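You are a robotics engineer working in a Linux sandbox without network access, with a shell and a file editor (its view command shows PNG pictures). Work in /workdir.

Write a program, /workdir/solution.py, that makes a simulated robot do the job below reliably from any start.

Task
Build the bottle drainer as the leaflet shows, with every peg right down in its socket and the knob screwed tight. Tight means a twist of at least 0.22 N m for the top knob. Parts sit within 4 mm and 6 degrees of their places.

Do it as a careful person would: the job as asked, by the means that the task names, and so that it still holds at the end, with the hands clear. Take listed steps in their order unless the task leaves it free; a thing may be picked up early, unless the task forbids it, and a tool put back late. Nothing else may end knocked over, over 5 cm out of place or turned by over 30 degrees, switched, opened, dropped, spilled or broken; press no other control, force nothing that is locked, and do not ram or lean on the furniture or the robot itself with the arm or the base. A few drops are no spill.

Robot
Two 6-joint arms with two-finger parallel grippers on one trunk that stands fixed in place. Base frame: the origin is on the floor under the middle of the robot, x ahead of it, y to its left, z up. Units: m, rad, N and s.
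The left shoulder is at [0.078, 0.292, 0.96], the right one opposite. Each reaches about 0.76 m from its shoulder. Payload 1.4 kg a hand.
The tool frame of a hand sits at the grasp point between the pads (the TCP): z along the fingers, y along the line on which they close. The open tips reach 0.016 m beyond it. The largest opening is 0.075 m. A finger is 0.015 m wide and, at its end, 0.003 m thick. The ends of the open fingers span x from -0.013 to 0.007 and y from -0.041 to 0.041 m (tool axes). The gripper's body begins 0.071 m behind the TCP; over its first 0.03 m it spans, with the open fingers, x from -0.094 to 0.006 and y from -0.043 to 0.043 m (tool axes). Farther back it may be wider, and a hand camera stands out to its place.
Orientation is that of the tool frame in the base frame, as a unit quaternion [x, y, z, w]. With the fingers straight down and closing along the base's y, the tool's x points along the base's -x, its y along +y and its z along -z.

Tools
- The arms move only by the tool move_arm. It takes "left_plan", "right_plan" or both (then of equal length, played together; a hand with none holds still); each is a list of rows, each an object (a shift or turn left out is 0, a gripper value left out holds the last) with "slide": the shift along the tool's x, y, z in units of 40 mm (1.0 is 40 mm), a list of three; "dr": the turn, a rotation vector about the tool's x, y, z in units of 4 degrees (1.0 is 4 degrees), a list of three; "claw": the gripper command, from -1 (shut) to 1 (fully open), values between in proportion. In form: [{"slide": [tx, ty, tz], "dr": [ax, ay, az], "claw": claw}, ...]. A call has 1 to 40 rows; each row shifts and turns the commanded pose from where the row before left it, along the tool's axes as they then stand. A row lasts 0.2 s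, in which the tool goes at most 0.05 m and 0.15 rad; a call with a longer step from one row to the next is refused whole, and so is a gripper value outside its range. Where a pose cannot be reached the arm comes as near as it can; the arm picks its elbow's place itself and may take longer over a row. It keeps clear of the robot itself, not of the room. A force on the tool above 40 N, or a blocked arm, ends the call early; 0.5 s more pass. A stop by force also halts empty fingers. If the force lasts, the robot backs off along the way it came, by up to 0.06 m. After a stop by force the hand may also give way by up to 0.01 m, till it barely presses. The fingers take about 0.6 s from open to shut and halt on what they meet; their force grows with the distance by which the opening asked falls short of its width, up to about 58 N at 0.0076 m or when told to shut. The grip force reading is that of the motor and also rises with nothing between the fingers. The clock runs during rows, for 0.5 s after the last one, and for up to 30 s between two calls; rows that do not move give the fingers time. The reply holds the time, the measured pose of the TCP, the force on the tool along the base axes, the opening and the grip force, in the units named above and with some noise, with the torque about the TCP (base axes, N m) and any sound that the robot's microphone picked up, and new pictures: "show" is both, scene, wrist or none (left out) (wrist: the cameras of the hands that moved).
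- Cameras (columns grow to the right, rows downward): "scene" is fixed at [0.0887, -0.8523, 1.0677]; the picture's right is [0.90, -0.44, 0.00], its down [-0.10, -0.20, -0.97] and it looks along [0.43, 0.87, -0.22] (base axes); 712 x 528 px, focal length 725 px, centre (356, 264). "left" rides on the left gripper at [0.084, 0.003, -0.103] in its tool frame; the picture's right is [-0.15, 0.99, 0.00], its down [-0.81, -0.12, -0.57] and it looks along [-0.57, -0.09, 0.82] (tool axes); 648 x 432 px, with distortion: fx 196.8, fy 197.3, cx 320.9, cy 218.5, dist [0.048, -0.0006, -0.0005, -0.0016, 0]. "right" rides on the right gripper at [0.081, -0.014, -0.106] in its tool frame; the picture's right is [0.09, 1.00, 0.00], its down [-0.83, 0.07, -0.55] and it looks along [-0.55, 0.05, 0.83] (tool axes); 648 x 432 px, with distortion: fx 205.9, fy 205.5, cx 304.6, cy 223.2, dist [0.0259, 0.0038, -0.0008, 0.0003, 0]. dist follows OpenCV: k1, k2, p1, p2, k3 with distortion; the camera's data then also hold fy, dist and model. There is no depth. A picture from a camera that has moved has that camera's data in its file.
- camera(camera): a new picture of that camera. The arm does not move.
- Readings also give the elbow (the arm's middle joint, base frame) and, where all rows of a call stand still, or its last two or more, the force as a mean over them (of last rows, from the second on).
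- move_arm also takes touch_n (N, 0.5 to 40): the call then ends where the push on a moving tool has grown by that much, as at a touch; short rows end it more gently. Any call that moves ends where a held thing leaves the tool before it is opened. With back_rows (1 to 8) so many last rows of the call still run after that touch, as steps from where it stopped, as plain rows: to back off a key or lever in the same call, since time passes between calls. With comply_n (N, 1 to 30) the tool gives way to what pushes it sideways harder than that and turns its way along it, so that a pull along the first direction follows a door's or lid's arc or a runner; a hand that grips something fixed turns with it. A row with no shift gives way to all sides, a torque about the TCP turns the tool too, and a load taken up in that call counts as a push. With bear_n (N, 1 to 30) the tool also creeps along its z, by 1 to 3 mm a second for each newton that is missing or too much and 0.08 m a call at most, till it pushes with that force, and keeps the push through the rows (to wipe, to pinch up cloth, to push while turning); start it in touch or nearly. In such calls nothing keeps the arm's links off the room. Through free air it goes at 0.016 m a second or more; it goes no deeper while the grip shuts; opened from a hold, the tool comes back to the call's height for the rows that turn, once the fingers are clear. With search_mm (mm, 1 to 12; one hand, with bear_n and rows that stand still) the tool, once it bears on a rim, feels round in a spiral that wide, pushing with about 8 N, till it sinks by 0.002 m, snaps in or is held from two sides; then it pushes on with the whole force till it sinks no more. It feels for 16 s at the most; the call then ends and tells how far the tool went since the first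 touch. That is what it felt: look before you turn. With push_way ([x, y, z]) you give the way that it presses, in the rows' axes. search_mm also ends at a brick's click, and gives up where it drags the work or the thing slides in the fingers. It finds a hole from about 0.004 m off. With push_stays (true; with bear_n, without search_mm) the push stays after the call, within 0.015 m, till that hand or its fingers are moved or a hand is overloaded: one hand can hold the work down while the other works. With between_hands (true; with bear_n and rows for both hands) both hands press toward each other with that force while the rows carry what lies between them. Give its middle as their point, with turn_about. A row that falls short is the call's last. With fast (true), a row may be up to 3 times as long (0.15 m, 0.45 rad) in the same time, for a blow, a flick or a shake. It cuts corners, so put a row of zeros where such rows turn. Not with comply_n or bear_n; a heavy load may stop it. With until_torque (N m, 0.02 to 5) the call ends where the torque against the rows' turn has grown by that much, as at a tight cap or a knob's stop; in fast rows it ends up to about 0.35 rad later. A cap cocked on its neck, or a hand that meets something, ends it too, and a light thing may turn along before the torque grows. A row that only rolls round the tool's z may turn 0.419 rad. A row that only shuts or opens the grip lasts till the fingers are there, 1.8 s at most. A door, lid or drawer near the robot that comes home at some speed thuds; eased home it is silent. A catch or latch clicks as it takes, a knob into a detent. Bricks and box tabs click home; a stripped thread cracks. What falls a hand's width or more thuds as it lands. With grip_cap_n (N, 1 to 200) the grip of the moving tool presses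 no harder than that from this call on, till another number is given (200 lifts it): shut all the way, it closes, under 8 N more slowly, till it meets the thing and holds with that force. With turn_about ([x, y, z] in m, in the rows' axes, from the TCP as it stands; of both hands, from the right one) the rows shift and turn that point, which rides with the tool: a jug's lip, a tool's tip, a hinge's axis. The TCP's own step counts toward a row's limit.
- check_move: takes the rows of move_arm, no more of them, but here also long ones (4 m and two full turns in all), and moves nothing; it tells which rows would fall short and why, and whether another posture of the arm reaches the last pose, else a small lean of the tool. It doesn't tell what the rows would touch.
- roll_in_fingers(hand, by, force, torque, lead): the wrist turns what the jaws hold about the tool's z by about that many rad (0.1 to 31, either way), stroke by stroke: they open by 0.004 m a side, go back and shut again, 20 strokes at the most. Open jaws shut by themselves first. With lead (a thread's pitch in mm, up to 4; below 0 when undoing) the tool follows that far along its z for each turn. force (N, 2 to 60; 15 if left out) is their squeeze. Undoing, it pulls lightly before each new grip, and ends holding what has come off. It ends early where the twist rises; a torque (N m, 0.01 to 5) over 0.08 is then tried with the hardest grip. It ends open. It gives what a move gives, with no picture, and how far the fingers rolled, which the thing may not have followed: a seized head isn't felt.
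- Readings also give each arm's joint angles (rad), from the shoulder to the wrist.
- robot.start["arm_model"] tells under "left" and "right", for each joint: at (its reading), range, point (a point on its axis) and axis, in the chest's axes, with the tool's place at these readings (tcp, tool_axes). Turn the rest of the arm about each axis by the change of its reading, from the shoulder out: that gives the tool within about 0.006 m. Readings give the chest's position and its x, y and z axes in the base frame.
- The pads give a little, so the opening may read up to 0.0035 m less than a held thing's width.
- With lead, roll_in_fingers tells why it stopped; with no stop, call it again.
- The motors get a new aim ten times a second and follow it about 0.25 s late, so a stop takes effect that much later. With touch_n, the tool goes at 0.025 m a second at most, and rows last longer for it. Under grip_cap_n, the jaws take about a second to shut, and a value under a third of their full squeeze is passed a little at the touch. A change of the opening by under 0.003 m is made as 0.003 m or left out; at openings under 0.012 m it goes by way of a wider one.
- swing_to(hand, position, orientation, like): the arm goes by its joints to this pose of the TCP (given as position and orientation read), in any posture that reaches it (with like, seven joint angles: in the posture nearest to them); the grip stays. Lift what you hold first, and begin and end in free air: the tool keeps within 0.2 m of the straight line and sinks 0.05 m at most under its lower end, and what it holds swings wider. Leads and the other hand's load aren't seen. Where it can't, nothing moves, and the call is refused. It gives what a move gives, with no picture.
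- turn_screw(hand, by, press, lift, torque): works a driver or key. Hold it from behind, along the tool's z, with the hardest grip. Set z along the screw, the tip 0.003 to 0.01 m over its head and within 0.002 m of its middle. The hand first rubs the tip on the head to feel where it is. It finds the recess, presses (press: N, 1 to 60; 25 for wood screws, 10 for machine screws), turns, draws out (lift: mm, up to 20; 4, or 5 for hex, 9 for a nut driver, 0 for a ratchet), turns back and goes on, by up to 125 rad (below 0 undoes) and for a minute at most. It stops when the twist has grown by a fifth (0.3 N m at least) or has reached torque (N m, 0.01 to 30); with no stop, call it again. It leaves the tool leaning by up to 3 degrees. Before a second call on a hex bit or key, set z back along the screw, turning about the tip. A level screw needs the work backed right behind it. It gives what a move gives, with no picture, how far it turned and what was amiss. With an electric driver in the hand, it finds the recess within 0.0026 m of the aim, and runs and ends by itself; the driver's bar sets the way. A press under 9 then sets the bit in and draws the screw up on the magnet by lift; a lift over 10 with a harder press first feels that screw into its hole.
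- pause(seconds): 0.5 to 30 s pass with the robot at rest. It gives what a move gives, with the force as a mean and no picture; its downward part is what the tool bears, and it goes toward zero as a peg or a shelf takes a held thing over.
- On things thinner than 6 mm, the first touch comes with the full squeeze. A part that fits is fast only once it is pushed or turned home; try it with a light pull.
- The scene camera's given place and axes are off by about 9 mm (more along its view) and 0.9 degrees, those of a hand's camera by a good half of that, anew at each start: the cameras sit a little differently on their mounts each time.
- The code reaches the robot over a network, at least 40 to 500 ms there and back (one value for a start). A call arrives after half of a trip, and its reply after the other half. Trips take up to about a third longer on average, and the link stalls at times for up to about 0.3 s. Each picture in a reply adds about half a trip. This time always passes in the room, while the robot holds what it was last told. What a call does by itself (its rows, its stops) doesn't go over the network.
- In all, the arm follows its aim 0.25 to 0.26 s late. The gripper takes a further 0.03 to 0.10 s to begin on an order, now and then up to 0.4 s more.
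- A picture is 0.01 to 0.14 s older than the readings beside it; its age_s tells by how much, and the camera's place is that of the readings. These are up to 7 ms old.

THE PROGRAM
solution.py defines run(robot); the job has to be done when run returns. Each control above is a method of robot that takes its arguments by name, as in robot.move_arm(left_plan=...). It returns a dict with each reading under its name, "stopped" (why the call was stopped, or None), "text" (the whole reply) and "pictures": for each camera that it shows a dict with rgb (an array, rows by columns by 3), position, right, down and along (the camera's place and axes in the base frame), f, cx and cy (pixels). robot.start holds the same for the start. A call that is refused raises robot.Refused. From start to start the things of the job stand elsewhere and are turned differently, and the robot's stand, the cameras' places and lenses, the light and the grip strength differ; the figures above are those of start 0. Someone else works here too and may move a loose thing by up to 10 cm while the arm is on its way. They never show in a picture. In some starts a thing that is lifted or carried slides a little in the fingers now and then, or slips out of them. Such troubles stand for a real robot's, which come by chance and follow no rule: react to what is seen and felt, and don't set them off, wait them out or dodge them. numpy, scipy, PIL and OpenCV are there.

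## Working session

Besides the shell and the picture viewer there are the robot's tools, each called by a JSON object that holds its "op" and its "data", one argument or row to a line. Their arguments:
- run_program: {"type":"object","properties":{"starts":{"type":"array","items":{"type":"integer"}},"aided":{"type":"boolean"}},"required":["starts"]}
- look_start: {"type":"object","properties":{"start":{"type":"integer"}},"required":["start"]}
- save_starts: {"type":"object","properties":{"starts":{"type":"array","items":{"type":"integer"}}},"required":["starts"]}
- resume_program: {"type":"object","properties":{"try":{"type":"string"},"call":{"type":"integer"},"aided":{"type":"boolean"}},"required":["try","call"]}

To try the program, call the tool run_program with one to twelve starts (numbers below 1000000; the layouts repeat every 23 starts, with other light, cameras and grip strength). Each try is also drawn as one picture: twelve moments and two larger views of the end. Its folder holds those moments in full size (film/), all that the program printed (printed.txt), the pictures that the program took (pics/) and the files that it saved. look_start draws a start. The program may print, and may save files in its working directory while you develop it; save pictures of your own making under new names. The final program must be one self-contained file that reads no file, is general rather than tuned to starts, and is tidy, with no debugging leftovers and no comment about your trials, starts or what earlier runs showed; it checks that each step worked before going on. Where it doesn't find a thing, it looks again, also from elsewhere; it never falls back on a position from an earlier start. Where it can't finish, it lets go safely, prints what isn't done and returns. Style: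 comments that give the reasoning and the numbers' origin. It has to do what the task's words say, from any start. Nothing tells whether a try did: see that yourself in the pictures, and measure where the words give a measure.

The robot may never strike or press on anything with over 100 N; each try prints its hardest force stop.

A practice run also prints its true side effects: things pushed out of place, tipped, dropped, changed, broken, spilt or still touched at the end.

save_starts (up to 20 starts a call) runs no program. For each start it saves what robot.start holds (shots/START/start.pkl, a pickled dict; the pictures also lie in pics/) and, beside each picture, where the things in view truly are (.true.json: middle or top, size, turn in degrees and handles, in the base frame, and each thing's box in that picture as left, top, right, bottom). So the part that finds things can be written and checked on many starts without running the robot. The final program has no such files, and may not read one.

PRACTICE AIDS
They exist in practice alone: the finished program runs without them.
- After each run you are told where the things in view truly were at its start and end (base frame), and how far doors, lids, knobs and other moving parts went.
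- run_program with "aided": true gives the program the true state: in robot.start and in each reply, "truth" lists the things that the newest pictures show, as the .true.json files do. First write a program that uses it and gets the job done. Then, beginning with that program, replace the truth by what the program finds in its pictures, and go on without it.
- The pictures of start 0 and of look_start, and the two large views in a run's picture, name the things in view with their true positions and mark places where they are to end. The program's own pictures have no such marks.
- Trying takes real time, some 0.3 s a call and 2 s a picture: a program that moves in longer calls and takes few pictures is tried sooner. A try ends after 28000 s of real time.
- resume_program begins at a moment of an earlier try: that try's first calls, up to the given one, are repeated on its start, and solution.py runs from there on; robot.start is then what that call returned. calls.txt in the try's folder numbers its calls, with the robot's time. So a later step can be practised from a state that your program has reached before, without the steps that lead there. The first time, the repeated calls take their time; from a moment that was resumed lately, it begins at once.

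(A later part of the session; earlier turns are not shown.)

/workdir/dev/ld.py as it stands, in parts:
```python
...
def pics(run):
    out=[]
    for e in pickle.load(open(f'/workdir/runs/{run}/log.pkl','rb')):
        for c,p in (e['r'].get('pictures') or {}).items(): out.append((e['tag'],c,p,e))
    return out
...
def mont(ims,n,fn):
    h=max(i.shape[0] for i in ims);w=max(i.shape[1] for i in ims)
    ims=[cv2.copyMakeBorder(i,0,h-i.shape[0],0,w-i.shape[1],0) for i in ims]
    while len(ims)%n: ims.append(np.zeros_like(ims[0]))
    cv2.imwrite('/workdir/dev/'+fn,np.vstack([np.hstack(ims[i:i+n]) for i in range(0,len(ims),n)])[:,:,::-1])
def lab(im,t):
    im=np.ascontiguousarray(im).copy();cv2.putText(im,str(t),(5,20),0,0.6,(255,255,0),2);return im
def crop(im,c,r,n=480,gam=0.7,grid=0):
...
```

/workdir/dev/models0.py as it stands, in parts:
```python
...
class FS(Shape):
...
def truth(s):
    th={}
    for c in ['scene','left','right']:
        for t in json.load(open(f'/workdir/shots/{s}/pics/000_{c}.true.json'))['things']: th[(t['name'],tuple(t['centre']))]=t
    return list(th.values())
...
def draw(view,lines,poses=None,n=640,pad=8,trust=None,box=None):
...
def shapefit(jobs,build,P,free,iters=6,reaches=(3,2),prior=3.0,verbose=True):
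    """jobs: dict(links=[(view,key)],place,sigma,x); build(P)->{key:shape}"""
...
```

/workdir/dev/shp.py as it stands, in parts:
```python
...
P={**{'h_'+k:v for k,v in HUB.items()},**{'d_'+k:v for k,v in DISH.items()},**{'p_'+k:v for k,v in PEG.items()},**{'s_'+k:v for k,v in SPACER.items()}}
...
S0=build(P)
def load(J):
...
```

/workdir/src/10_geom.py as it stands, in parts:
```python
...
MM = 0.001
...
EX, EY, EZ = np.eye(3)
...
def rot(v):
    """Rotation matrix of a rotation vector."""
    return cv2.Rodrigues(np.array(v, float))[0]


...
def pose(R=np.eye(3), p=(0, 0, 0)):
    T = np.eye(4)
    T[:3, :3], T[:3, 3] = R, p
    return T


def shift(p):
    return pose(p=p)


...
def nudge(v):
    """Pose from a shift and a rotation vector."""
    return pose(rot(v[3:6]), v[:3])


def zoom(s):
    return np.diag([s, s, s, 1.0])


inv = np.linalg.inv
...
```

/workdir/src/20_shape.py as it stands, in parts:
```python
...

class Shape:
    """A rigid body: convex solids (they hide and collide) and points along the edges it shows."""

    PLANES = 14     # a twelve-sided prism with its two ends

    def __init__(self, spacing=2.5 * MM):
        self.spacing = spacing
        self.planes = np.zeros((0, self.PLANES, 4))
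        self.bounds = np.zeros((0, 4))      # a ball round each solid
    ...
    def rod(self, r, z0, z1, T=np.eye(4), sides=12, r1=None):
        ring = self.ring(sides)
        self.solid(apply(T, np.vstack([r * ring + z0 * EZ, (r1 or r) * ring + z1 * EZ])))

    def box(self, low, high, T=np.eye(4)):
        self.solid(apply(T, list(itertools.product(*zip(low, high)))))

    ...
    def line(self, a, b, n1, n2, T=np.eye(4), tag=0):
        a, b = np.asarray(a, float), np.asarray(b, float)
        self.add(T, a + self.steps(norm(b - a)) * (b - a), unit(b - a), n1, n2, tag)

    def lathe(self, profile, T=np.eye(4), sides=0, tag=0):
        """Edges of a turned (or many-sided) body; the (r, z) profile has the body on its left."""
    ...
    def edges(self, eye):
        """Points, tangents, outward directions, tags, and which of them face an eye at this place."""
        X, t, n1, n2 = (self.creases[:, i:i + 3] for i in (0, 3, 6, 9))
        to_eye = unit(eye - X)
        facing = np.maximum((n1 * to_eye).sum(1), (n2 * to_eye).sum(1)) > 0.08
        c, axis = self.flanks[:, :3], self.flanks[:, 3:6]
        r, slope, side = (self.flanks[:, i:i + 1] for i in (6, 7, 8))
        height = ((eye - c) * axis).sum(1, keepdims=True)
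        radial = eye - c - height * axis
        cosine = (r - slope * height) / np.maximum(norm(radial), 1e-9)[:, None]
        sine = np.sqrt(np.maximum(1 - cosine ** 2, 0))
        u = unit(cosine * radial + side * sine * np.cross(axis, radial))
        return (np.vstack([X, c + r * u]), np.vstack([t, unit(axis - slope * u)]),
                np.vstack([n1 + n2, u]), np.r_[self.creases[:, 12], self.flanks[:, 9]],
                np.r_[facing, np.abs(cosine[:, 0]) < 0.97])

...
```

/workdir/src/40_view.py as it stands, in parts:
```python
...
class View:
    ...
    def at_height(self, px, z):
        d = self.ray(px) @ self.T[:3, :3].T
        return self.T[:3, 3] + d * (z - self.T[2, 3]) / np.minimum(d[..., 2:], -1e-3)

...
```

```bash
cd /workdir && cat dev/t8.py dev/t9.py dev/t3.py dev/t5.py dev/shp.py dev/lay.py; python -c "
import pickle;print(pickle.load(open('dev/P.pkl','rb')))"; sed -n '/^def run/,$p' solution.py
```

```text
from models0 import *
import kin
from scipy.optimize import least_squares
np.set_printoptions(suppress=True,linewidth=200,precision=1)
J=pickle.load(open('poses2.pkl','rb'))
def frames(h,q):
    s=kin.SIDE[h];F=[]
    T=shift([.06,-s*.3,.96])@turn(EZ*s*q[0]);F.append((T,s*EZ))
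    T=T@shift([.02,0,0])@turn(EY*q[1]);F.append((T,EY))
    T=T@shift([0,0,.264])@turn(EY*(q[2]-.2402));F.append((T,EY))
    T=T@shift([0,0,.2522])@turn(EY*(q[3]+.2402));F.append((T,EY))
    T=T@shift([0,0,.074])@turn(EX*s*(q[4]-np.pi/2));F.append((T,s*EX))
    T=T@turn(EZ*s*q[5]);F.append((T,s*EZ))
    return F,T@shift([.044,0,.1663])
def grav(h,q):
    F,T=frames(h,q)
    ms=[(1,1.4,[0,0,.13]),(2,1.0,[0,0,.125]),(3,.46,[-.04,0,.06]),(4,.4,[0,0,.01]),(5,.7,[0,0,.07])]
    return np.array([sum(np.cross(apply(F[k][0],c)-A[:3,3],-9.81*m*EZ)@(A[:3,:3]@ax) for k,m,c in ms if k>=i) for i,(A,ax) in enumerate(F)])
if __name__=='__main__':
  for run in ['006_start11','006_start4','006_start2','006_start3']:
   for h in('left','right'):
    js=[j for j in J if j['run']==run and j['c']==h and j['score']>.52]
    mt=inv(js[0]['Tt'])@js[0]['read']
    for j in js: j['g']=grav(h,j['q']);j['L']=np.linalg.cholesky(inv(j['cov']+np.diag([.0004]*3+[.0015]*3)**2)).T;j['lag']=np.zeros(6) if j['qc'] is None else j['q']-j['qc']
    def err(j,x,mode):
        dq=x[6:12].copy()
        if mode>=1: dq+=x[12:18]*j['g']/[1,5,5,1,1,1]
        if mode>=2: dq+=x[18:24]*(j['q']-[.5,.5,1.5,.5,1.57,0])
        B=nudge(x[24:30]) if mode>=3 else np.eye(4)
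        b=shift([.06,-kin.SIDE[h]*.3,.96])
        T=b@B@inv(b)@frames(h,j['q']+dq)[1]@inv(frames(h,j['q'])[1])@j['read']@inv(mt)@nudge(x[:6])@mt
        E=shift(-j['tc'])@inv(j['true'])@T@shift(j['tc']);return np.r_[E[:3,3],rotvec(E)]
    print(run,h,len(js),'raw',np.sqrt(np.mean([err(j,np.zeros(30),0)**2 for j in js],0))*1e3)
    for mode in range(4):
        o=least_squares(lambda x:np.r_[np.concatenate([j['L']@err(j,x,mode) for j in js]),x/np.r_[[.01]*3,[.006]*3,[.03]*24]],np.zeros(30),loss='soft_l1')
        print('  ',mode,'cost %.0f'%o.cost,np.median([np.abs(err(j,o.x,mode)) for j in js],0)*1.48e3,'|',*[o.x[6*k:6*k+6]*1e3 for k in range(mode+2)])
from t8 import *
G=[]
for run in ['006_start11','006_start4','006_start2','006_start3']:
   for h in('left','right'):
    js=[j for j in J if j['run']==run and j['c']==h and j['score']>.54]
    if len(js)<10: continue
    for j in js:
        j['g']=grav(h,j['q']);j['L']=np.linalg.cholesky(inv(j['cov']+np.diag([.0004]*3+[.0015]*3)**2)).T
        F,T=frames(h,j['q']);C=j['read'];tcp=T[:3,3];Rc=C[:3,:3]
        tw=lambda p,w:np.r_[Rc.T@np.cross(w,tcp-p),Rc.T@w]
        tr=lambda v:np.r_[Rc.T@v,0,0,0]
        E=shift(-j['tc'])@inv(j['read'])@j['true']@shift(j['tc']);j['e']=np.r_[E[:3,3],rotvec(E)]
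        ax=[tw(A[:3,3],A[:3,:3]@a) for A,a in F];b=F[0][0][:3,3];a2=F[1][0][:3,1]
        j['B']=dict(mount=[tr(v)*s for v,s in zip(Rc.T,(.003,.003,.005))]+[tw(C[:3,3],v)*.005 for v in Rc.T],
          off=[a*s for a,s in zip(ax,[.005,.01,.01,.04,.02,.04])],
          base=[tr(v)*.005 for v in np.eye(3)]+[tw(b,v)*s for v,s in zip(np.eye(3)[:2],(.005,.02))],
          grav=[ax[k]*j['g'][k]*s for k,s in((1,.002),(2,.002),(3,.01),(4,.01))],
          flex=[tw(b-[0,0,.06],a2)*j['g'][1]*.003],
          gain=[ax[k]*(j['q'][k]-[.5,.5,1.5,.5,1.57,0][k])*.01 for k in range(6)],
          sin2=[ax[k]*f(2*j['q'][k])*.005 for k in range(6) for f in(np.sin,np.cos)],
          length=[tr(F[k][0][:3,2])*.002 for k in (1,2,3,5)],
          play=[ax[k]*np.tanh(j['g'][k]/.05)*.01 for k in(3,4)],
          geo=[f for k in range(5) for v in F[k][0][:3,:3].T for f in (tr(v)*.001,tw(F[k][0][:3,3],v)*.005)],
          sag=[tr(EZ)*.003*j['g'][1]/5],
          )
    G.append((run,h,js))
def fit(js,keys,w):
    A=np.vstack([w_*j['L']@np.array([c for k in keys for c in j['B'][k]]).T for j,w_ in zip(js,w)]);y=np.concatenate([w_*j['L']@j['e'] for j,w_ in zip(js,w)])
    return np.linalg.solve(A.T@A+np.eye(A.shape[1]),A.T@y)
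res=lambda j,keys,x:j['e']-np.array([c for k in keys for c in j['B'][k]]).T@x
for extra in [[],['base'],['base','grav'],['base','flex'],['base','gain'],['base','sin2'],['base','length'],['base','play'],['base','geo'],['grav','flex','geo'],['base','grav','play'],['base','grav','gain','play','length']]:
    keys=['mount','off']+extra;E=[];X=[]
    for run,h,js in G:
        w=np.ones(len(js))
        for it in range(4):
            x=fit(js,keys,w);w=np.array([1/np.sqrt(1+np.sum((j['L']@res(j,keys,x))**2)/15) for j in js])
        X.append(x)
        for i,j in enumerate(js):
            w2=w.copy();w2[i]=0;r=res(j,keys,fit(js,keys,w2));E.append(np.r_[r*1.48e3,np.sum((j['L']@r)**2)])
    print(extra,np.median(np.abs(E),0))
    if extra==['base','grav','play']: np.set_printoptions(precision=2);print(np.array(X)[:,6:]);print(np.mean(X,0),np.std(X,0))
for run,h,js in G:
    for a,b in zip(js,js[1:]):
        if 'back' in b['tag'] and b['i']==a['i']+1: print(run,h,(b['e']-a['e'])*1e3,(b['q']-a['q'])*1e3)
from models0 import *
memo=[]
def fing(P):
    s=FS(memo,1.5*MM)
    for sd in (-1,1):
        p=lambda x,u,z:np.array([x,sd*(37.5+u),z])*MM
        s.line(p(P['xf'],P['u0'],P['zt']),p(P['xf'],P['u1'],P['z1']),EX,sd*EY,tag=DARK)
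        s.line(p(P['xf'],P['u1'],P['z1']),p(P['xf'],P['u2'],-42),EX,sd*EY,tag=DARK)
        s.line(p(P['xf'],0.5,P['zt']),p(P['xf'],P['u0']-.5,P['zt']),EX,EZ,tag=DARK)
        s.line(p(P['xf']-2,0,P['zt']),p(P['xb'],0,P['zt']),-sd*EY,EZ*0.1,tag=DARK)
        s.line(p(P['xb'],0,P['zt']),p(P['xc'],0,-27),-sd*EY,-EX*0.1,tag=DARK)
    return {'f':s}
P=dict(xf=6,u0=2.7,zt=14,u1=6.5,z1=-10,u2=20,xb=-6,xc=-41)
sh=fing(P)['f'];jobs=[]
for s in range(40):
    st=pickle.load(open(f'/workdir/shots/{s}/start.pkl','rb'))
    for h in ('left','right'):
        v=View(st['pictures'][h]);C=inv(v.T)@tool(st,h)
        place=lambda x,C=C:[nudge(x)@C];sg=[.003]*3+[.005]*3
        b=max((Fit([(v,sh)],place,sg,(10,5,2),start=[a,b,0,0,0,0]) for a in(-.004,0,.004) for b in (-.004,0,.004)),key=lambda f:f.score)
        jobs.append(dict(links=[(v,'f')],place=place,sigma=sg,x=b.x))
shapefit(jobs,fing,P,list(P),8,(5,2))
X=np.array([j['x'] for j in jobs]);print(X.mean(0),X.std(0));print(np.sort([j['fit'].score for j in jobs]).round(2))
mont([draw(j['links'][0][0],j['fit'].lines,j['fit'].poses,trust=j['fit'].trust) for j in jobs[:6]],3,'a.jpg')
from models0 import *
HUB.update(hexph=30,dr=33.5);DISH.update(hexph=30)
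P={**{'h_'+k:v for k,v in HUB.items()},**{'d_'+k:v for k,v in DISH.items()},**{'p_'+k:v for k,v in PEG.items()},**{'s_'+k:v for k,v in SPACER.items()}}
M={k:[] for k in 'grdps'}
from functools import lru_cache
@lru_cache(200)
def one(k,items):
    Q=dict(items)
    return {'g':lambda:hub(Q,M['g'],0),'r':lambda:hub(Q,M['r'],30),'d':lambda:dish(Q,M['d']),'p':lambda:peg(Q,M['p']),'s':lambda:spacer(Q,M['s'])}[k]()
def build(P):
    sub=lambda c:tuple((k[2:],v) for k,v in P.items() if k[0]==c)
    return {'green hub':one('g',sub('h')),'red hub':one('r',sub('h')),'drip dish':one('d',sub('d')),'drainer peg':one('p',sub('p')),'wooden spacer':one('s',sub('s'))}
S0=build(P)
g=np.arange(-8,8.1,.8)*DEG;G=np.array(list(itertools.product(g,g,g)));G=G[norm(G)<9*DEG];RG=Rot.from_rotvec(G).as_matrix()
jobs=[]
for run in ['005_start5','005_start10','006_start4','006_start11','006_start2','006_start3']:
    for i,(tag,c,p,e) in enumerate(pics(run)):
        if i==0: sc=[t for t in e['r']['truth'] if t['name']=='drip dish'][0];sc=(sc['size'][0]+sc['size'][2])/0.435
        if c=='scene' or tag=='claw': continue
        v=View(p);Tt=tool(e['r'],c);C=inv(v.T)@Tt;v.blockers=handshape(.075).placed(C,.006)
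        obs=[(t['name'],tpose(t,sc)) for t in e['r']['truth']]
        ol=[Outline(v,S0[n],inv(v.T)@T) for n,T in obs]
        if not any(n=='drip dish' and o.weight.sum()>40 for (n,T),o in zip(obs,ol)) and sum(o.weight.sum() for o in ol)<150: continue
        X=np.vstack([apply(inv(v.T)@T,o.X) for (n,T),o in zip(obs,ol)]);N=np.vstack([o.normal for o in ol]);w=np.concatenate([o.weight for o in ol])
        k=np.random.default_rng(0).choice(len(w),300,p=w/w.sum());X=X[k];N=N[k]
        tc=C[:3,3]
        sco=v.agreement(v.project(np.einsum('hij,nj->hni',RG,X-tc)+tc),N,2.0).mean(1)
        place=lambda x,v=v,obs=obs,tc=tc:[(shift(tc)@nudge(x)@shift(-tc)@inv(v.T))@T for n,T in obs]
        links=[(v,n) for n,T in obs];sg=[.02]*3+[.1]*3
        b=max((Fit([(v,S0[n]) for v,n in links],place,sg,(9,6,3,2),[0,0,0,*G[k]]) for k in np.argsort(-sco)[[0,8]]),key=lambda f:f.score)
        v.fields={};v.smooth=None
        jobs.append(dict(links=links,place=place,sigma=sg,x=b.x,run=run,i=i,c=c,tag=tag,q=np.delete(e['r'][c+'_joint angles'],2),qc=e.get('q'),tc=tc,sc=sc,obs=obs,score=b.score,read=v.read,Tt=Tt,cov=b.covariance))
        v.gx=v.gy=v.rgb=None
    print(run,np.round([j['score'] for j in jobs if j['run']==run],2))
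pickle.dump([{k:v for k,v in j.items() if k not in('links','place')} for j in jobs],open('poses.pkl','wb'))
from models0 import *
HUB.update(hexph=30,dr=33.5);DISH.update(hexph=30)
P={**{'h_'+k:v for k,v in HUB.items()},**{'d_'+k:v for k,v in DISH.items()},**{'p_'+k:v for k,v in PEG.items()},**{'s_'+k:v for k,v in SPACER.items()}}
M={k:[] for k in 'grdps'}
from functools import lru_cache
@lru_cache(200)
def one(k,items):
    Q=dict(items)
    return {'g':lambda:hub(Q,M['g'],0),'r':lambda:hub(Q,M['r'],30),'d':lambda:dish(Q,M['d']),'p':lambda:peg(Q,M['p']),'s':lambda:spacer(Q,M['s'])}[k]()
def build(P):
    sub=lambda c:tuple((k[2:],v) for k,v in P.items() if k[0]==c)
    return {'green hub':one('g',sub('h')),'red hub':one('r',sub('h')),'drip dish':one('d',sub('d')),'drainer peg':one('p',sub('p')),'wooden spacer':one('s',sub('s'))}
S0=build(P)
def load(J):
    out=[]
    for run in sorted({j['run'] for j in J}):
        PP=pics(run)
        for j in J:
            if j['run']!=run: continue
            v=View(PP[j['i']][2]);v.smooth=None;v.blockers=handshape(.075).placed(inv(v.T)@j['Tt'],.006)
            j=dict(j);j['place']=lambda x,v=v,obs=j['obs'],tc=j['tc']:[(shift(tc)@nudge(x)@shift(-tc)@inv(v.T))@T for n,T in obs]
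            j['links']=[(v,n) for n,T in j['obs']];yield j
import json,glob,pickle,numpy as np
for s in range(20,27):
    th={}
    try:
        for c in ['scene','left','right']:
            for t in json.load(open(f'shots/{s}/pics/000_{c}.true.json'))['things']:
                th[(t['name'],tuple(t['centre']))]=t
    except FileNotFoundError: continue
    st=pickle.load(open(f'shots/{s}/start.pkl','rb'))
    print('==',s,'scene',np.round(st['pictures']['scene']['position'],3),np.round(st['pictures']['scene']['along'],2),st['pictures']['scene']['f'],st['pictures']['scene']['rgb'].shape,'L',st['left_position'],'R',st['right_position'])
    pegs=[]
    for k,t in sorted(th.items()):
        if 'peg' in k[0]: pegs.append(t); continue
        print('   ',t['name'],t['centre'],t['size'],t['yaw'],t['tilt'],t['foot_top_z'],{a:b for a,b in t.items() if a not in('name','centre','size','yaw','tilt','foot_top_z','box')})
    P=np.array([p['centre'] for p in pegs])
    print('    pegs',len(pegs),pegs[0]['size'],pegs[0]['foot_top_z'],P[P[:,1]>0].mean(0).round(3),P[P[:,1]<0].mean(0).round(3))
{'h_dr': np.float64(32.700793369805474), 'h_dh': np.float64(0.008526360639308624), 'h_cr': np.float64(16.140065264811998), 'h_h': np.float64(54.8590722318672), 'h_br': np.float64(9.550167098439635), 'h_tilt': np.float64(35.36456027806938), 'h_mr': np.float64(41.455902686811584), 'h_mz': np.float64(33.34198863579257), 'h_so': np.float64(10.16859281831319), 'h_si': np.float64(7.879343806306403), 'h_sb': 6.8, 'h_ch': 2, 'h_hexph': np.float64(29.970842608726468), 'd_ro': np.float64(116.58128490553133), 'd_ri': np.float64(109.95145665500965), 'd_rz': np.float64(31.317074826442767), 'd_rz0': np.float64(29.87001125510246), 'd_pr': np.float64(9.188364066231477), 'd_pz': np.float64(184.25790884182896),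 'd_tr': np.float64(4.504356663635485), 'd_tz': np.float64(193.53584069477134), 'd_sr': np.float64(3.5950574923445218), 'd_sz': np.float64(203.00580675651435), 'd_hexph': np.float64(29.826836220001898), 'p_r': np.float64(6.478305007756669), 'p_h': np.float64(57.28730606550845), 'p_cr': np.float64(1.3511989408067753), 'p_cz': np.float64(2.2540463657427154), 's_r': np.float64(16.00754555147002), 's_ri': np.float64(9.531032869004523), 's_h': np.float64(54.55172890007023)}
def run(robot):
    LOG.append(dict(tag='start',r=robot.start));rng=np.random.default_rng(int(robot.start['left_position'][0]*1e4))
    TT=robot.start['truth'];T={t['name']:t for t in TT}
    A={h:Arm(robot,h) for h in SIDE}
    zt=T['drip dish']['foot_top_z'][0]
    S=Shape()
    for t in TT:
        P=shift(t['centre'][:2]+[zt])
        if 'dish' in t['name']: S.rod(.125,0,.04,P);S.rod(.01,0,t['size'][2],P)
        else: S.rod(max(t['size'][:2])/2,0,t['foot_top_z'][1]-zt,P)
    S.box([.76,-1,0],[1.5,1,1.05]);S.box([.55,-1,0],[1.5,-.52,1.05])
    sol=S.placed(np.eye(4))
    P=np.array([t['centre'] for t in TT if 'peg' in t['name']])
    try:
        for h,a in A.items():
            p,R=fk(h,a.q);pc=robot.start['pictures'][h];a.cam=R.T@(pc['position']-p);a.hb=hand_balls(.075,a.cam)
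            a.home=ik(h,np.array([0.28,-SIDE[h]*0.42,1.0]),rz(-SIDE[h]*25)@ry(-10)@DOWN)
            a.joint(a.home,quiet=True,step=.12)
        a.snap('scene','scene')
        for h,a in A.items():
            ok=lambda q:clear(balls(a,q),sol,zt+.03)>0.02
            rack=P[P[:,1]*SIDE[h]<0].mean(0)
            tg=[('dish',np.array(T['drip dish']['centre'])-[0,0,.05],.22,.5)]*17+[('post',np.array(T['drip dish']['centre'])+[0,0,.08],.09,.14)]*2+[('rack',rack,.14,.2)]*2
            tg+=[(n,np.array(T[n]['centre']),.11,.16) for n in('green hub','red hub','wooden spacer') if T[n]['centre'][1]*SIDE[h]<0.1]*2
            Q=[]
            for n,c,d0,d1 in tg:
                az=np.degrees(np.arctan2(c[1]+SIDE[h]*0.3,c[0]-0.06))
                for i in range(3000):
                    R=rz(az+rng.uniform(-60,60))@rx(rng.uniform(-40,40))@ry(-rng.uniform(0,85))@DOWN
                    dr=rot([rng.uniform(-.5,.5),rng.uniform(-.35,-.15),0])@EZ
                    q=ik(h,c-R@(a.cam+dr*rng.uniform(d0,d1)),R,.06)
                    if q is not None and q[2]>.45 and ok(q): Q.append((n,q));break
            while Q:
                n,q=Q.pop(int(np.argmin([np.abs(q-a.q).sum() for n,q in Q])))
                rt=route(a.q,q,ok,rng)
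                if rt is None: continue
                for m in rt: a.joint(m,step=.12,quiet=True,hold=1)
                a.snap(n)
                if len(Q)%9==0:
                    for sg in(1,-1):
                        a.joint(q+sg*np.array([.03,-.04,.05,.05,.05,.05]),quiet=True);a.joint(q,quiet=True,hold=1);a.snap(n+' back')
            for m in route(a.q,a.home,ok,rng): a.joint(m,step=.12)
    finally: save()
```

View /workdir/start0/pics/000_scene.png

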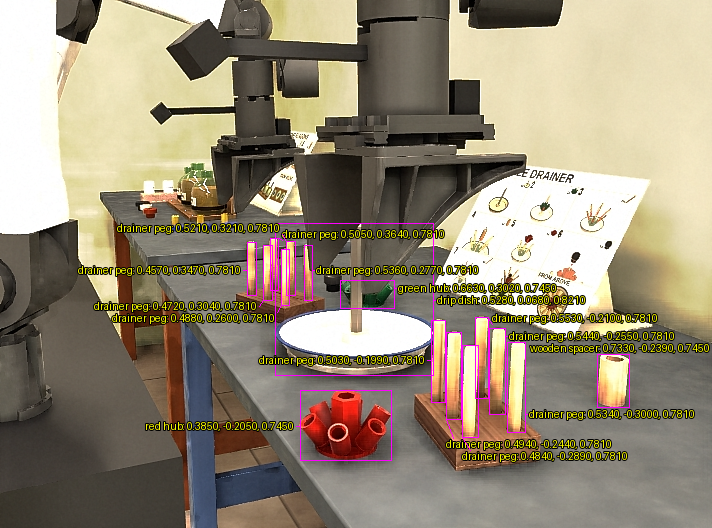

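View /workdir/start0/pics/000_left.png

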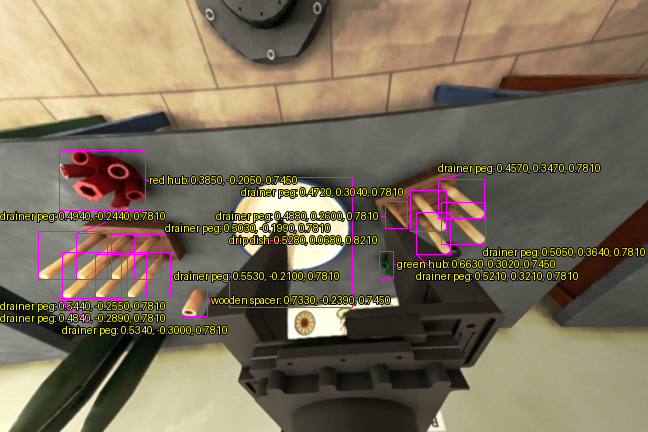

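```bash
cd /workdir/dev && cat > t10.py <<'E'
from models0 import *
J=pickle.load(open('poses2.pkl','rb'))
print(J[0].keys())
for run in ['005_start5','005_start10']:
    print(run,[(j['i'],j['tag'],j['c'],round(j['score'],2)) for j in J if j['run']==run])
PP=pics('005_start5')
mont([lab(PP[i][2]['rgb'],(i,PP[i][0])) for i in range(3,15)],3,'a.jpg')
E
OMP_NUM_THREADS=1 python t10.py
```

```text
dict_keys(['sigma', 'x', 'run', 'i', 'c', 'tag', 'q', 'qc', 'tc', 'sc', 'obs', 'score', 'read', 'Tt', 'cov', 'true'])
005_start5 [(1, 'start', 'right', np.float64(0.65)), (2, 'start', 'left', np.float64(0.55)), (4, 'green hub', 'right', np.float64(0.64)), (9, 'knob', 'right', np.float64(0.68)), (10, 'knob', 'right', np.float64(0.61)), (11, 'knob', 'right', np.float64(0.65)), (12, 'drip dish', 'right', np.float64(0.65)), (13, 'drip dish', 'right', np.float64(0.71)), (14, 'drip dish', 'right', np.float64(0.81))]
005_start10 [(1, 'start', 'right', np.float64(0.63)), (2, 'start', 'left', np.float64(0.54)), (5, 'red hub', 'right', np.float64(0.59)), (6, 'wooden spacer', 'left', np.float64(0.61)), (7, 'wooden spacer', 'left', np.float64(0.63)), (8, 'knob', 'right', np.float64(0.65)), (10, 'drip dish', 'right', np.float64(0.56)), (11, 'drip dish', 'right', np.float64(0.58)), (12, 'drip dish', 'right', np.float64(0.6))]
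```

View /workdir/dev/a.jpg

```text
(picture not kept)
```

```bash
cd /workdir/dev && cat > t10.py <<'E'
from shp import *
J=pickle.load(open('poses2.pkl','rb'))
js=list(load([j for j in J if j['run']=='005_start5' and j['tag']=='knob']))
sc=js[0]['sc'];zt=[T for n,T in js[0]['obs'] if 'hub' in n][0][2,3]
vs=[j['links'][0][0] for j in js]
for v,j in zip(vs,js): v.T=j['true']
p=vs[0].at_height([368,120],zt+.025);print(p,sc,zt)
memo=[]
def knob(P):
    s=FS(memo,1.5*MM);g=lambda k:P[k]*MM
    s.lathe([(0,0),(g('nr'),0),(g('nr'),g('nz'))]);s.lathe([(g('nr'),g('nz')),(g('hr'),g('h0')),(g('hr'),g('h1')),(g('tr'),g('h2')),(0,g('h2')+.001)])
    s.rod(g('nr'),0,g('nz'));s.rod(g('hr'),g('h0'),g('h1'));s.rod(g('hr'),g('h1'),g('h2'),r1=g('tr'))
    return {'k':s}
P=dict(nr=12,nz=14,hr=17,h0=17,h1=30,tr=12,h2=35)
place=lambda x:[nudge(x[3+6*i:9+6*i])@inv(v.T)@shift([p[0]+x[0],p[1]+x[1],zt+x[2]])@zoom(sc) for i,v in enumerate(vs)]
sg=[.01,.01,.0005]+([.001]*3+[.003]*3)*3
job=dict(links=[(v,'k') for v in vs],place=place,sigma=sg,x=np.zeros(21))
job['x']=Fit([(v,knob(P)['k']) for v in vs],place,sg,(14,9,6,3)).x
shapefit([job],knob,P,list(P),14,(4,2))
f=job['fit']
mont([draw(v,[o],[T],trust=[t]) for v,o,T,t in zip(vs,f.lines,f.poses,f.trust)]+[crop(v.rgb,o.px.mean(0),50,640,.5) for v,o in zip(vs,f.lines)],3,'a.jpg')
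E
OMP_NUM_THREADS=1 python t10.py
```

```text
[ 0.59334521 -0.4068727   0.739     ] 1.0206896551724136 0.714
0 0.334 0.0
1 0.334 0.0
2 0.333 0.0
3 0.332 0.0
4 0.333 0.0
5 0.332 0.0
6 0.333 0.0
7 0.334 0.0
8 0.333 0.0
9 0.332 0.0
10 0.333 0.0
11 0.333 0.0
12 0.333 0.0
13 0.334 0.0
{'nr': (12.0, 3.0), 'nz': (14.0, 3.0), 'hr': (17.0, 3.0), 'h0': (17.0, 3.0), 'h1': (30.0, 3.0), 'tr': (12.0, 3.0), 'h2': (35.0, 3.0)}
```

View /workdir/dev/a.jpg

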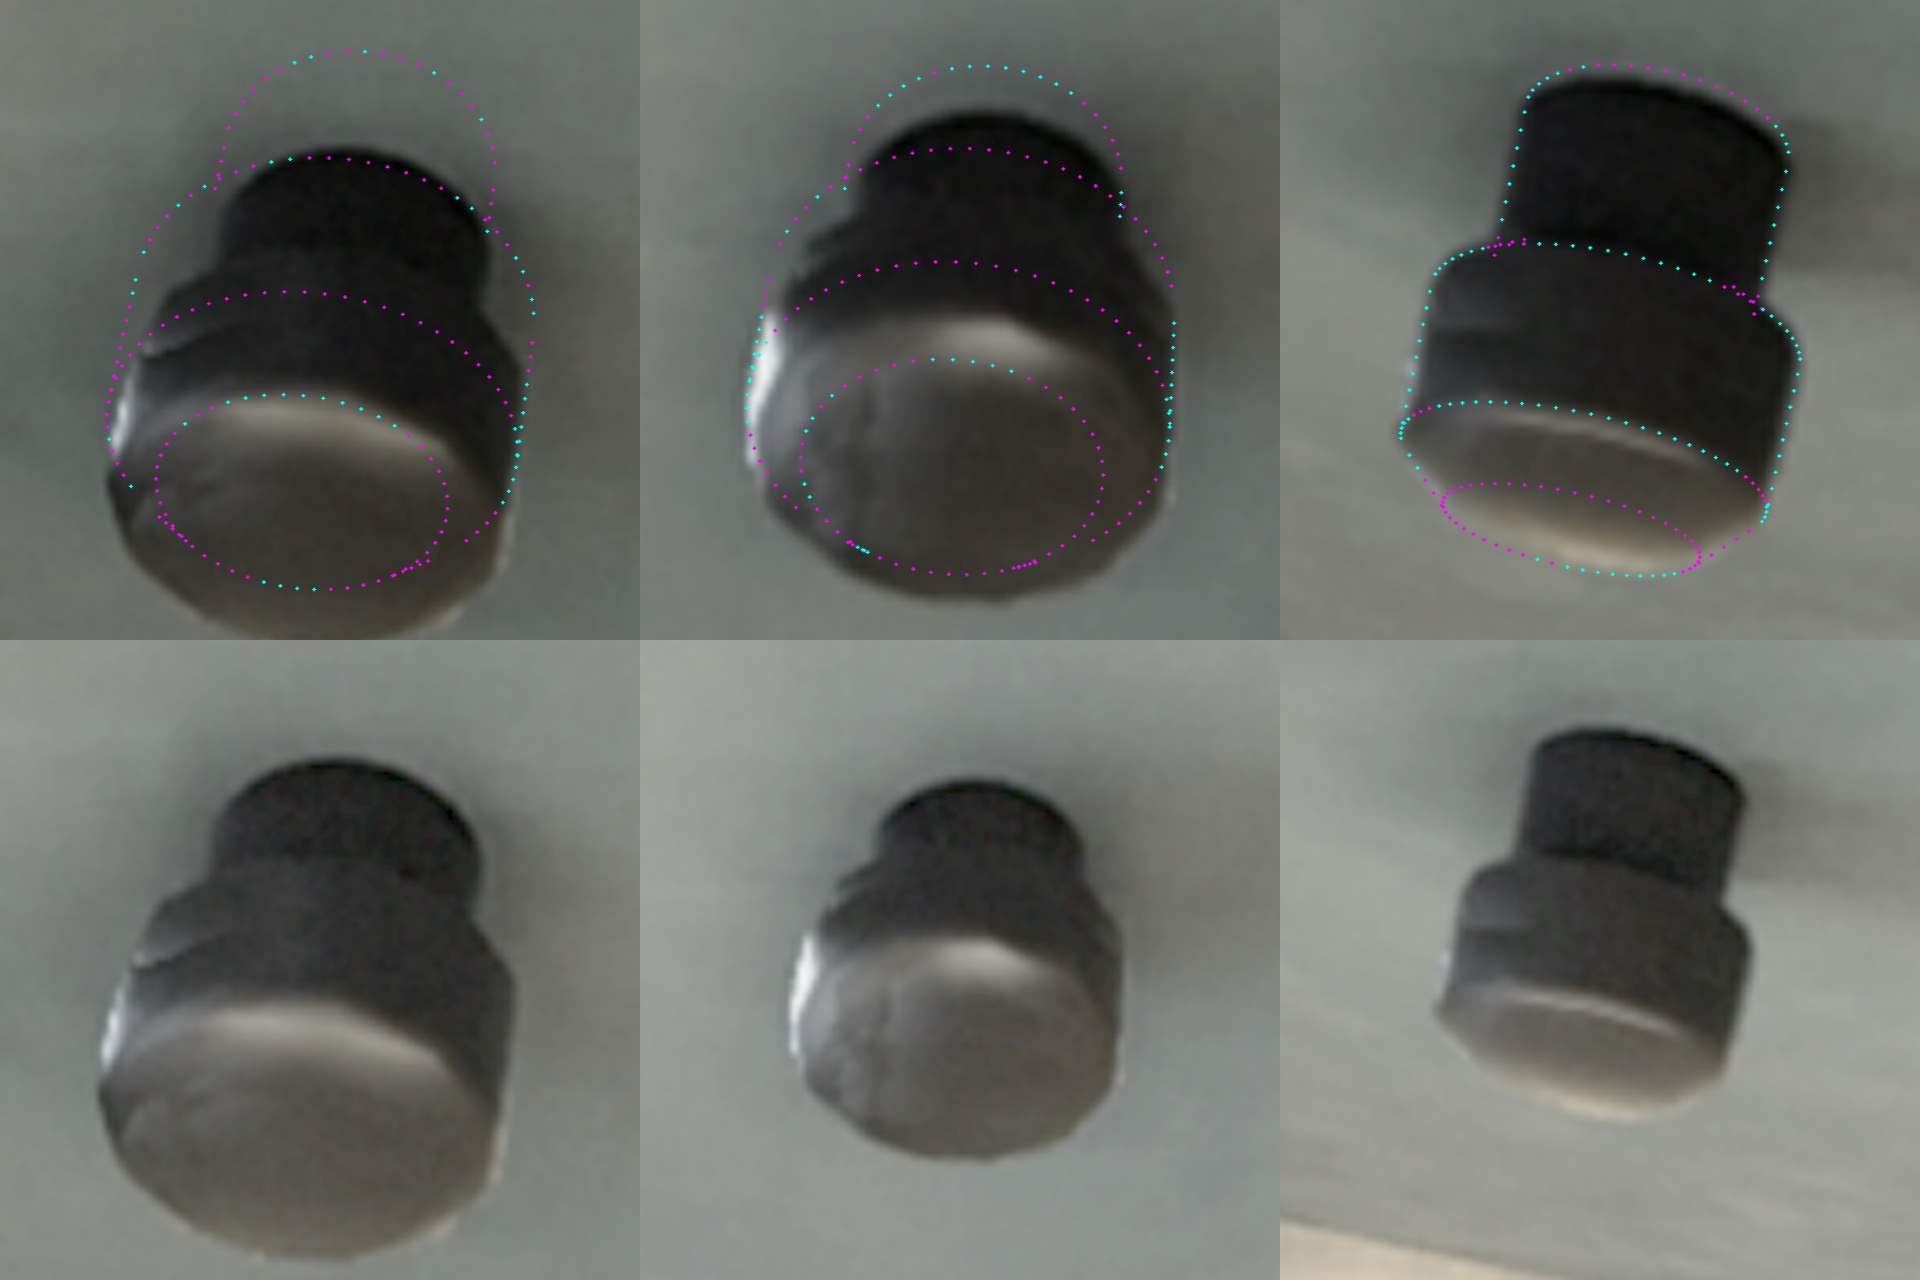

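```bash
cd /workdir && python - <<'E'
s=open('src/20_shape.py').read()
s=s.replace("""        facing = np.maximum((n1 * to_eye).sum(1), (n2 * to_eye).sum(1)) > 0.08
""","""        back, front = np.sort([(n1 * to_eye).sum(1), (n2 * to_eye).sum(1)], axis=0)
        facing = (front > 0.08) & ((self.creases[:, 12] != DARK) | (back < 0.03))
""")
s=s.replace("class Shape:","DARK = 1    # tag for the edges of a black body: only its outline shows, dark against light\n\n\nclass Shape:")
open('src/20_shape.py','w').write(s)
E
cd dev && sed -i "s/(g('nr'),g('nz'))\]);s.lathe/(g('nr'),g('nz'))],tag=DARK);s.lathe/; s/(0,g('h2')+.001)\])/(0,g('h2')+.001)],tag=DARK)/; s/(g('hr'),g('h0')),/(g('cr'),g('h0')),/; s/P=dict(nr=12/P=dict(cr=16,nr=12/; s/s.rod(g('hr'),g('h0'),g('h1'))/s.rod(g('cr'),g('h0'),g('h1'))/" t10.py && sed -i "s/^job\['x'\]=.*/job['x']=max((Fit([(v,knob(P)['k']) for v in vs],place,sg,(14,9,6,3),np.r_[a,b,np.zeros(19)]) for a in(-.006,0,.006) for b in (-.006,0,.006)),key=lambda f:f.score).x/" t10.py && OMP_NUM_THREADS=1 python t10.py | tail -3
```

```text
12 0.725 0.09
13 0.726 0.14
{'cr': (17.1, 0.15), 'nr': (12.61, 0.12), 'nz': (12.29, 1.17), 'hr': (16.78, 0.14), 'h0': (15.54, 0.28), 'h1': (29.4, 0.31), 'tr': (15.02, 0.47), 'h2': (31.02, 0.36)}
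```

View /workdir/dev/a.jpg

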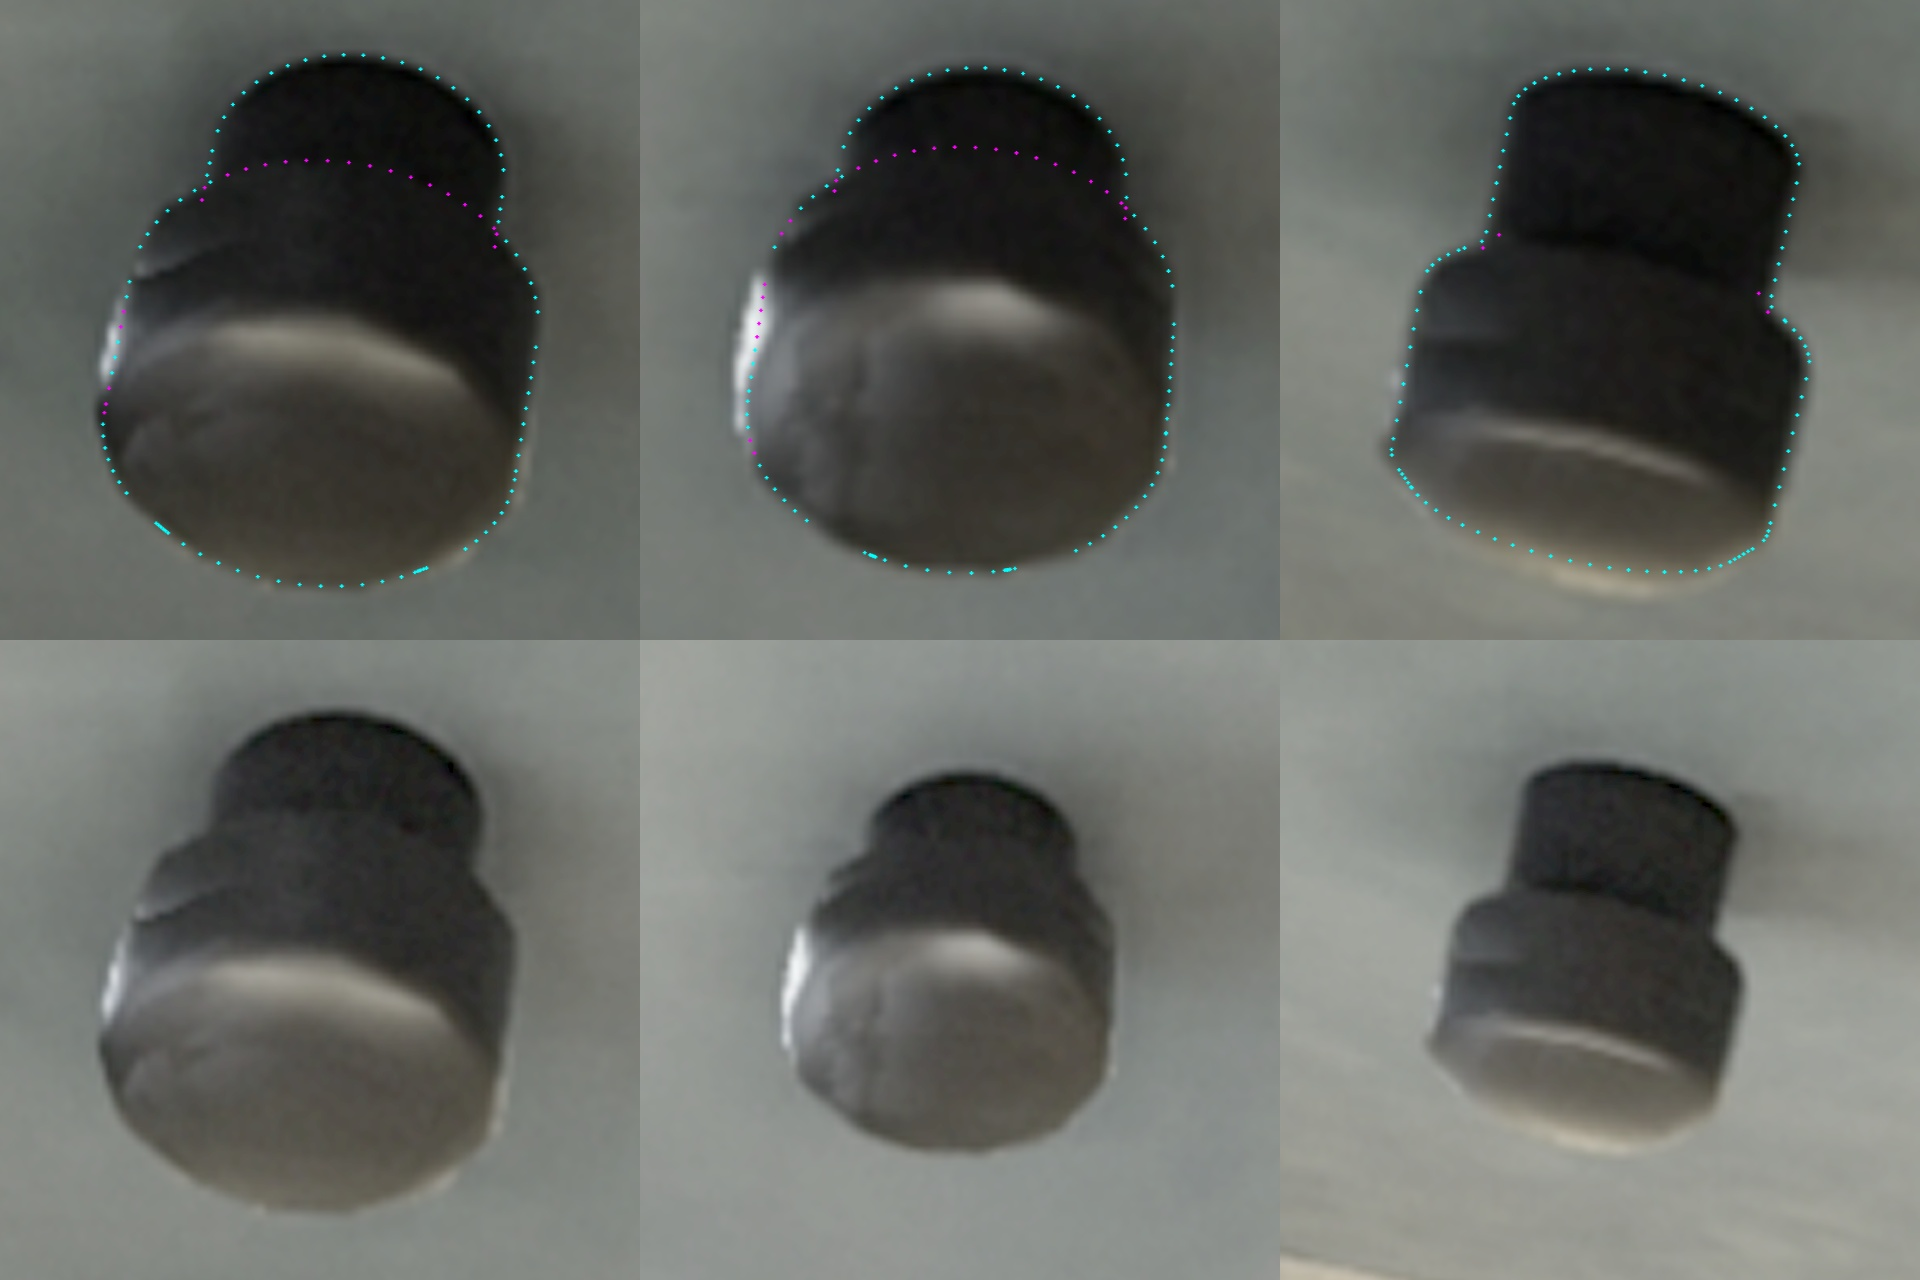

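```bash
cd /workdir/dev && cat > t11.py <<'E'
from shp import *
J=pickle.load(open('poses2.pkl','rb'))
J=[j for j in J if j['score']>.56 and j['run'].startswith('006')]
memo=[];memo2=[]
def mk(P):
    s=FS(memo,4*MM);g=lambda k:P[k]*MM
    a,b,h=g('a'),g('b'),g('h');c=[np.array(v) for v in[(a,b,0),(-a,b,0),(-a,-b,0),(a,-b,0)]];n=[EY,-EX,-EY,EX]
    for k in range(4):
        s.line(c[k],c[(k+1)%4],n[k],-EZ);s.line(c[k]+h*EZ,c[(k+1)%4]+h*EZ,n[k],EZ);s.line(c[k],c[k]+h*EZ,n[k],n[k-1])
    s.box((-a,-b,0),(a,b,h))
    d=FS(memo2);d.lathe([(g('br'),g('b0')-.001),(g('br'),g('b0')),(g('br'),g('b1')),(0,g('b1'))]);d.rod(g('br'),0,g('b1'))
    d.lathe([(0,0),(g('fr'),0),(g('fr'),.002)])
    return {'rack':s,'boss':d,**S0}
P=dict(a=42,b=66,h=28,br=18,b0=18,b1=28,fr=100)
jobs=[]
def racks(run):
    T=truth(int(run.split('start')[1]));Q=np.array([t['centre'] for t in T if 'peg' in t['name']]);zt=[t for t in T if 'dish' in t['name']][0]['foot_top_z'][0];o=[]
    for sg in(1,-1):
        q=Q[Q[:,1]*sg>0][:,:2]
        if len(q)!=6: continue
        u,s,vt=np.linalg.svd(q-q.mean(0));a=np.arctan2(vt[1,1],vt[1,0]);o.append((pose(rot(EZ*a),[*q.mean(0),zt]),s/[2,np.sqrt(1.5)]))
    return o
for j in load(J[::4]):
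    v=j['links'][0][0];v.T=j['true'];obs=list(j['obs'])+[('boss',T) for n,T in j['obs'] if 'dish' in n]+[('rack',T@zoom(j['sc'])) for T,_ in racks(j['run'])]
    jobs.append(dict(links=[(v,n) for n,T in obs],place=lambda x,obs=obs,v=v:[nudge(x)@inv(v.T)@T for n,T in obs],sigma=[.001]*3+[.003]*3,x=np.zeros(6)))
for r in {j['run']:j['sc'] for j in J}.items(): print(r,[s/r[1]*1e3 for T,s in racks(r[0])])
shapefit(jobs,mk,P,list(P),10,(4,3))
mont([draw(j['links'][0][0],j['fit'].lines,j['fit'].poses,trust=j['fit'].trust) for j in jobs[::5][:6]],3,'a.jpg')
E
OMP_NUM_THREADS=1 python t11.py | tail -15
```

```text
('006_start11', 1.0000000000000002) [array([44.90687137, 50.28137461]), array([45.05971841, 50.05432898])]
('006_start2', 1.0781609195402297) [array([44.99445178, 50.09366984]), array([44.78393445, 50.23398412])]
('006_start3', 0.9908045977011496) [array([45.16884242, 49.66940775]), array([45.33159061, 49.97719932])]
('006_start4', 0.9563218390804599) [array([45.15200048, 49.57370948]), array([45.0130132 , 50.23475647])]
0 0.507 0.935
1 0.516 0.884
2 0.524 0.83
3 0.534 0.728
4 0.541 0.436
5 0.544 0.433
6 0.547 0.524
7 0.548 0.37
8 0.549 0.191
9 0.549 0.115
{'a': (44.7, 0.02), 'b': (64.67, 0.03), 'h': (28.77, 0.03), 'br': (20.41, 0.03), 'b0': (17.45, 0.06), 'b1': (32.54, 0.05), 'fr': (96.44, 0.05)}
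```

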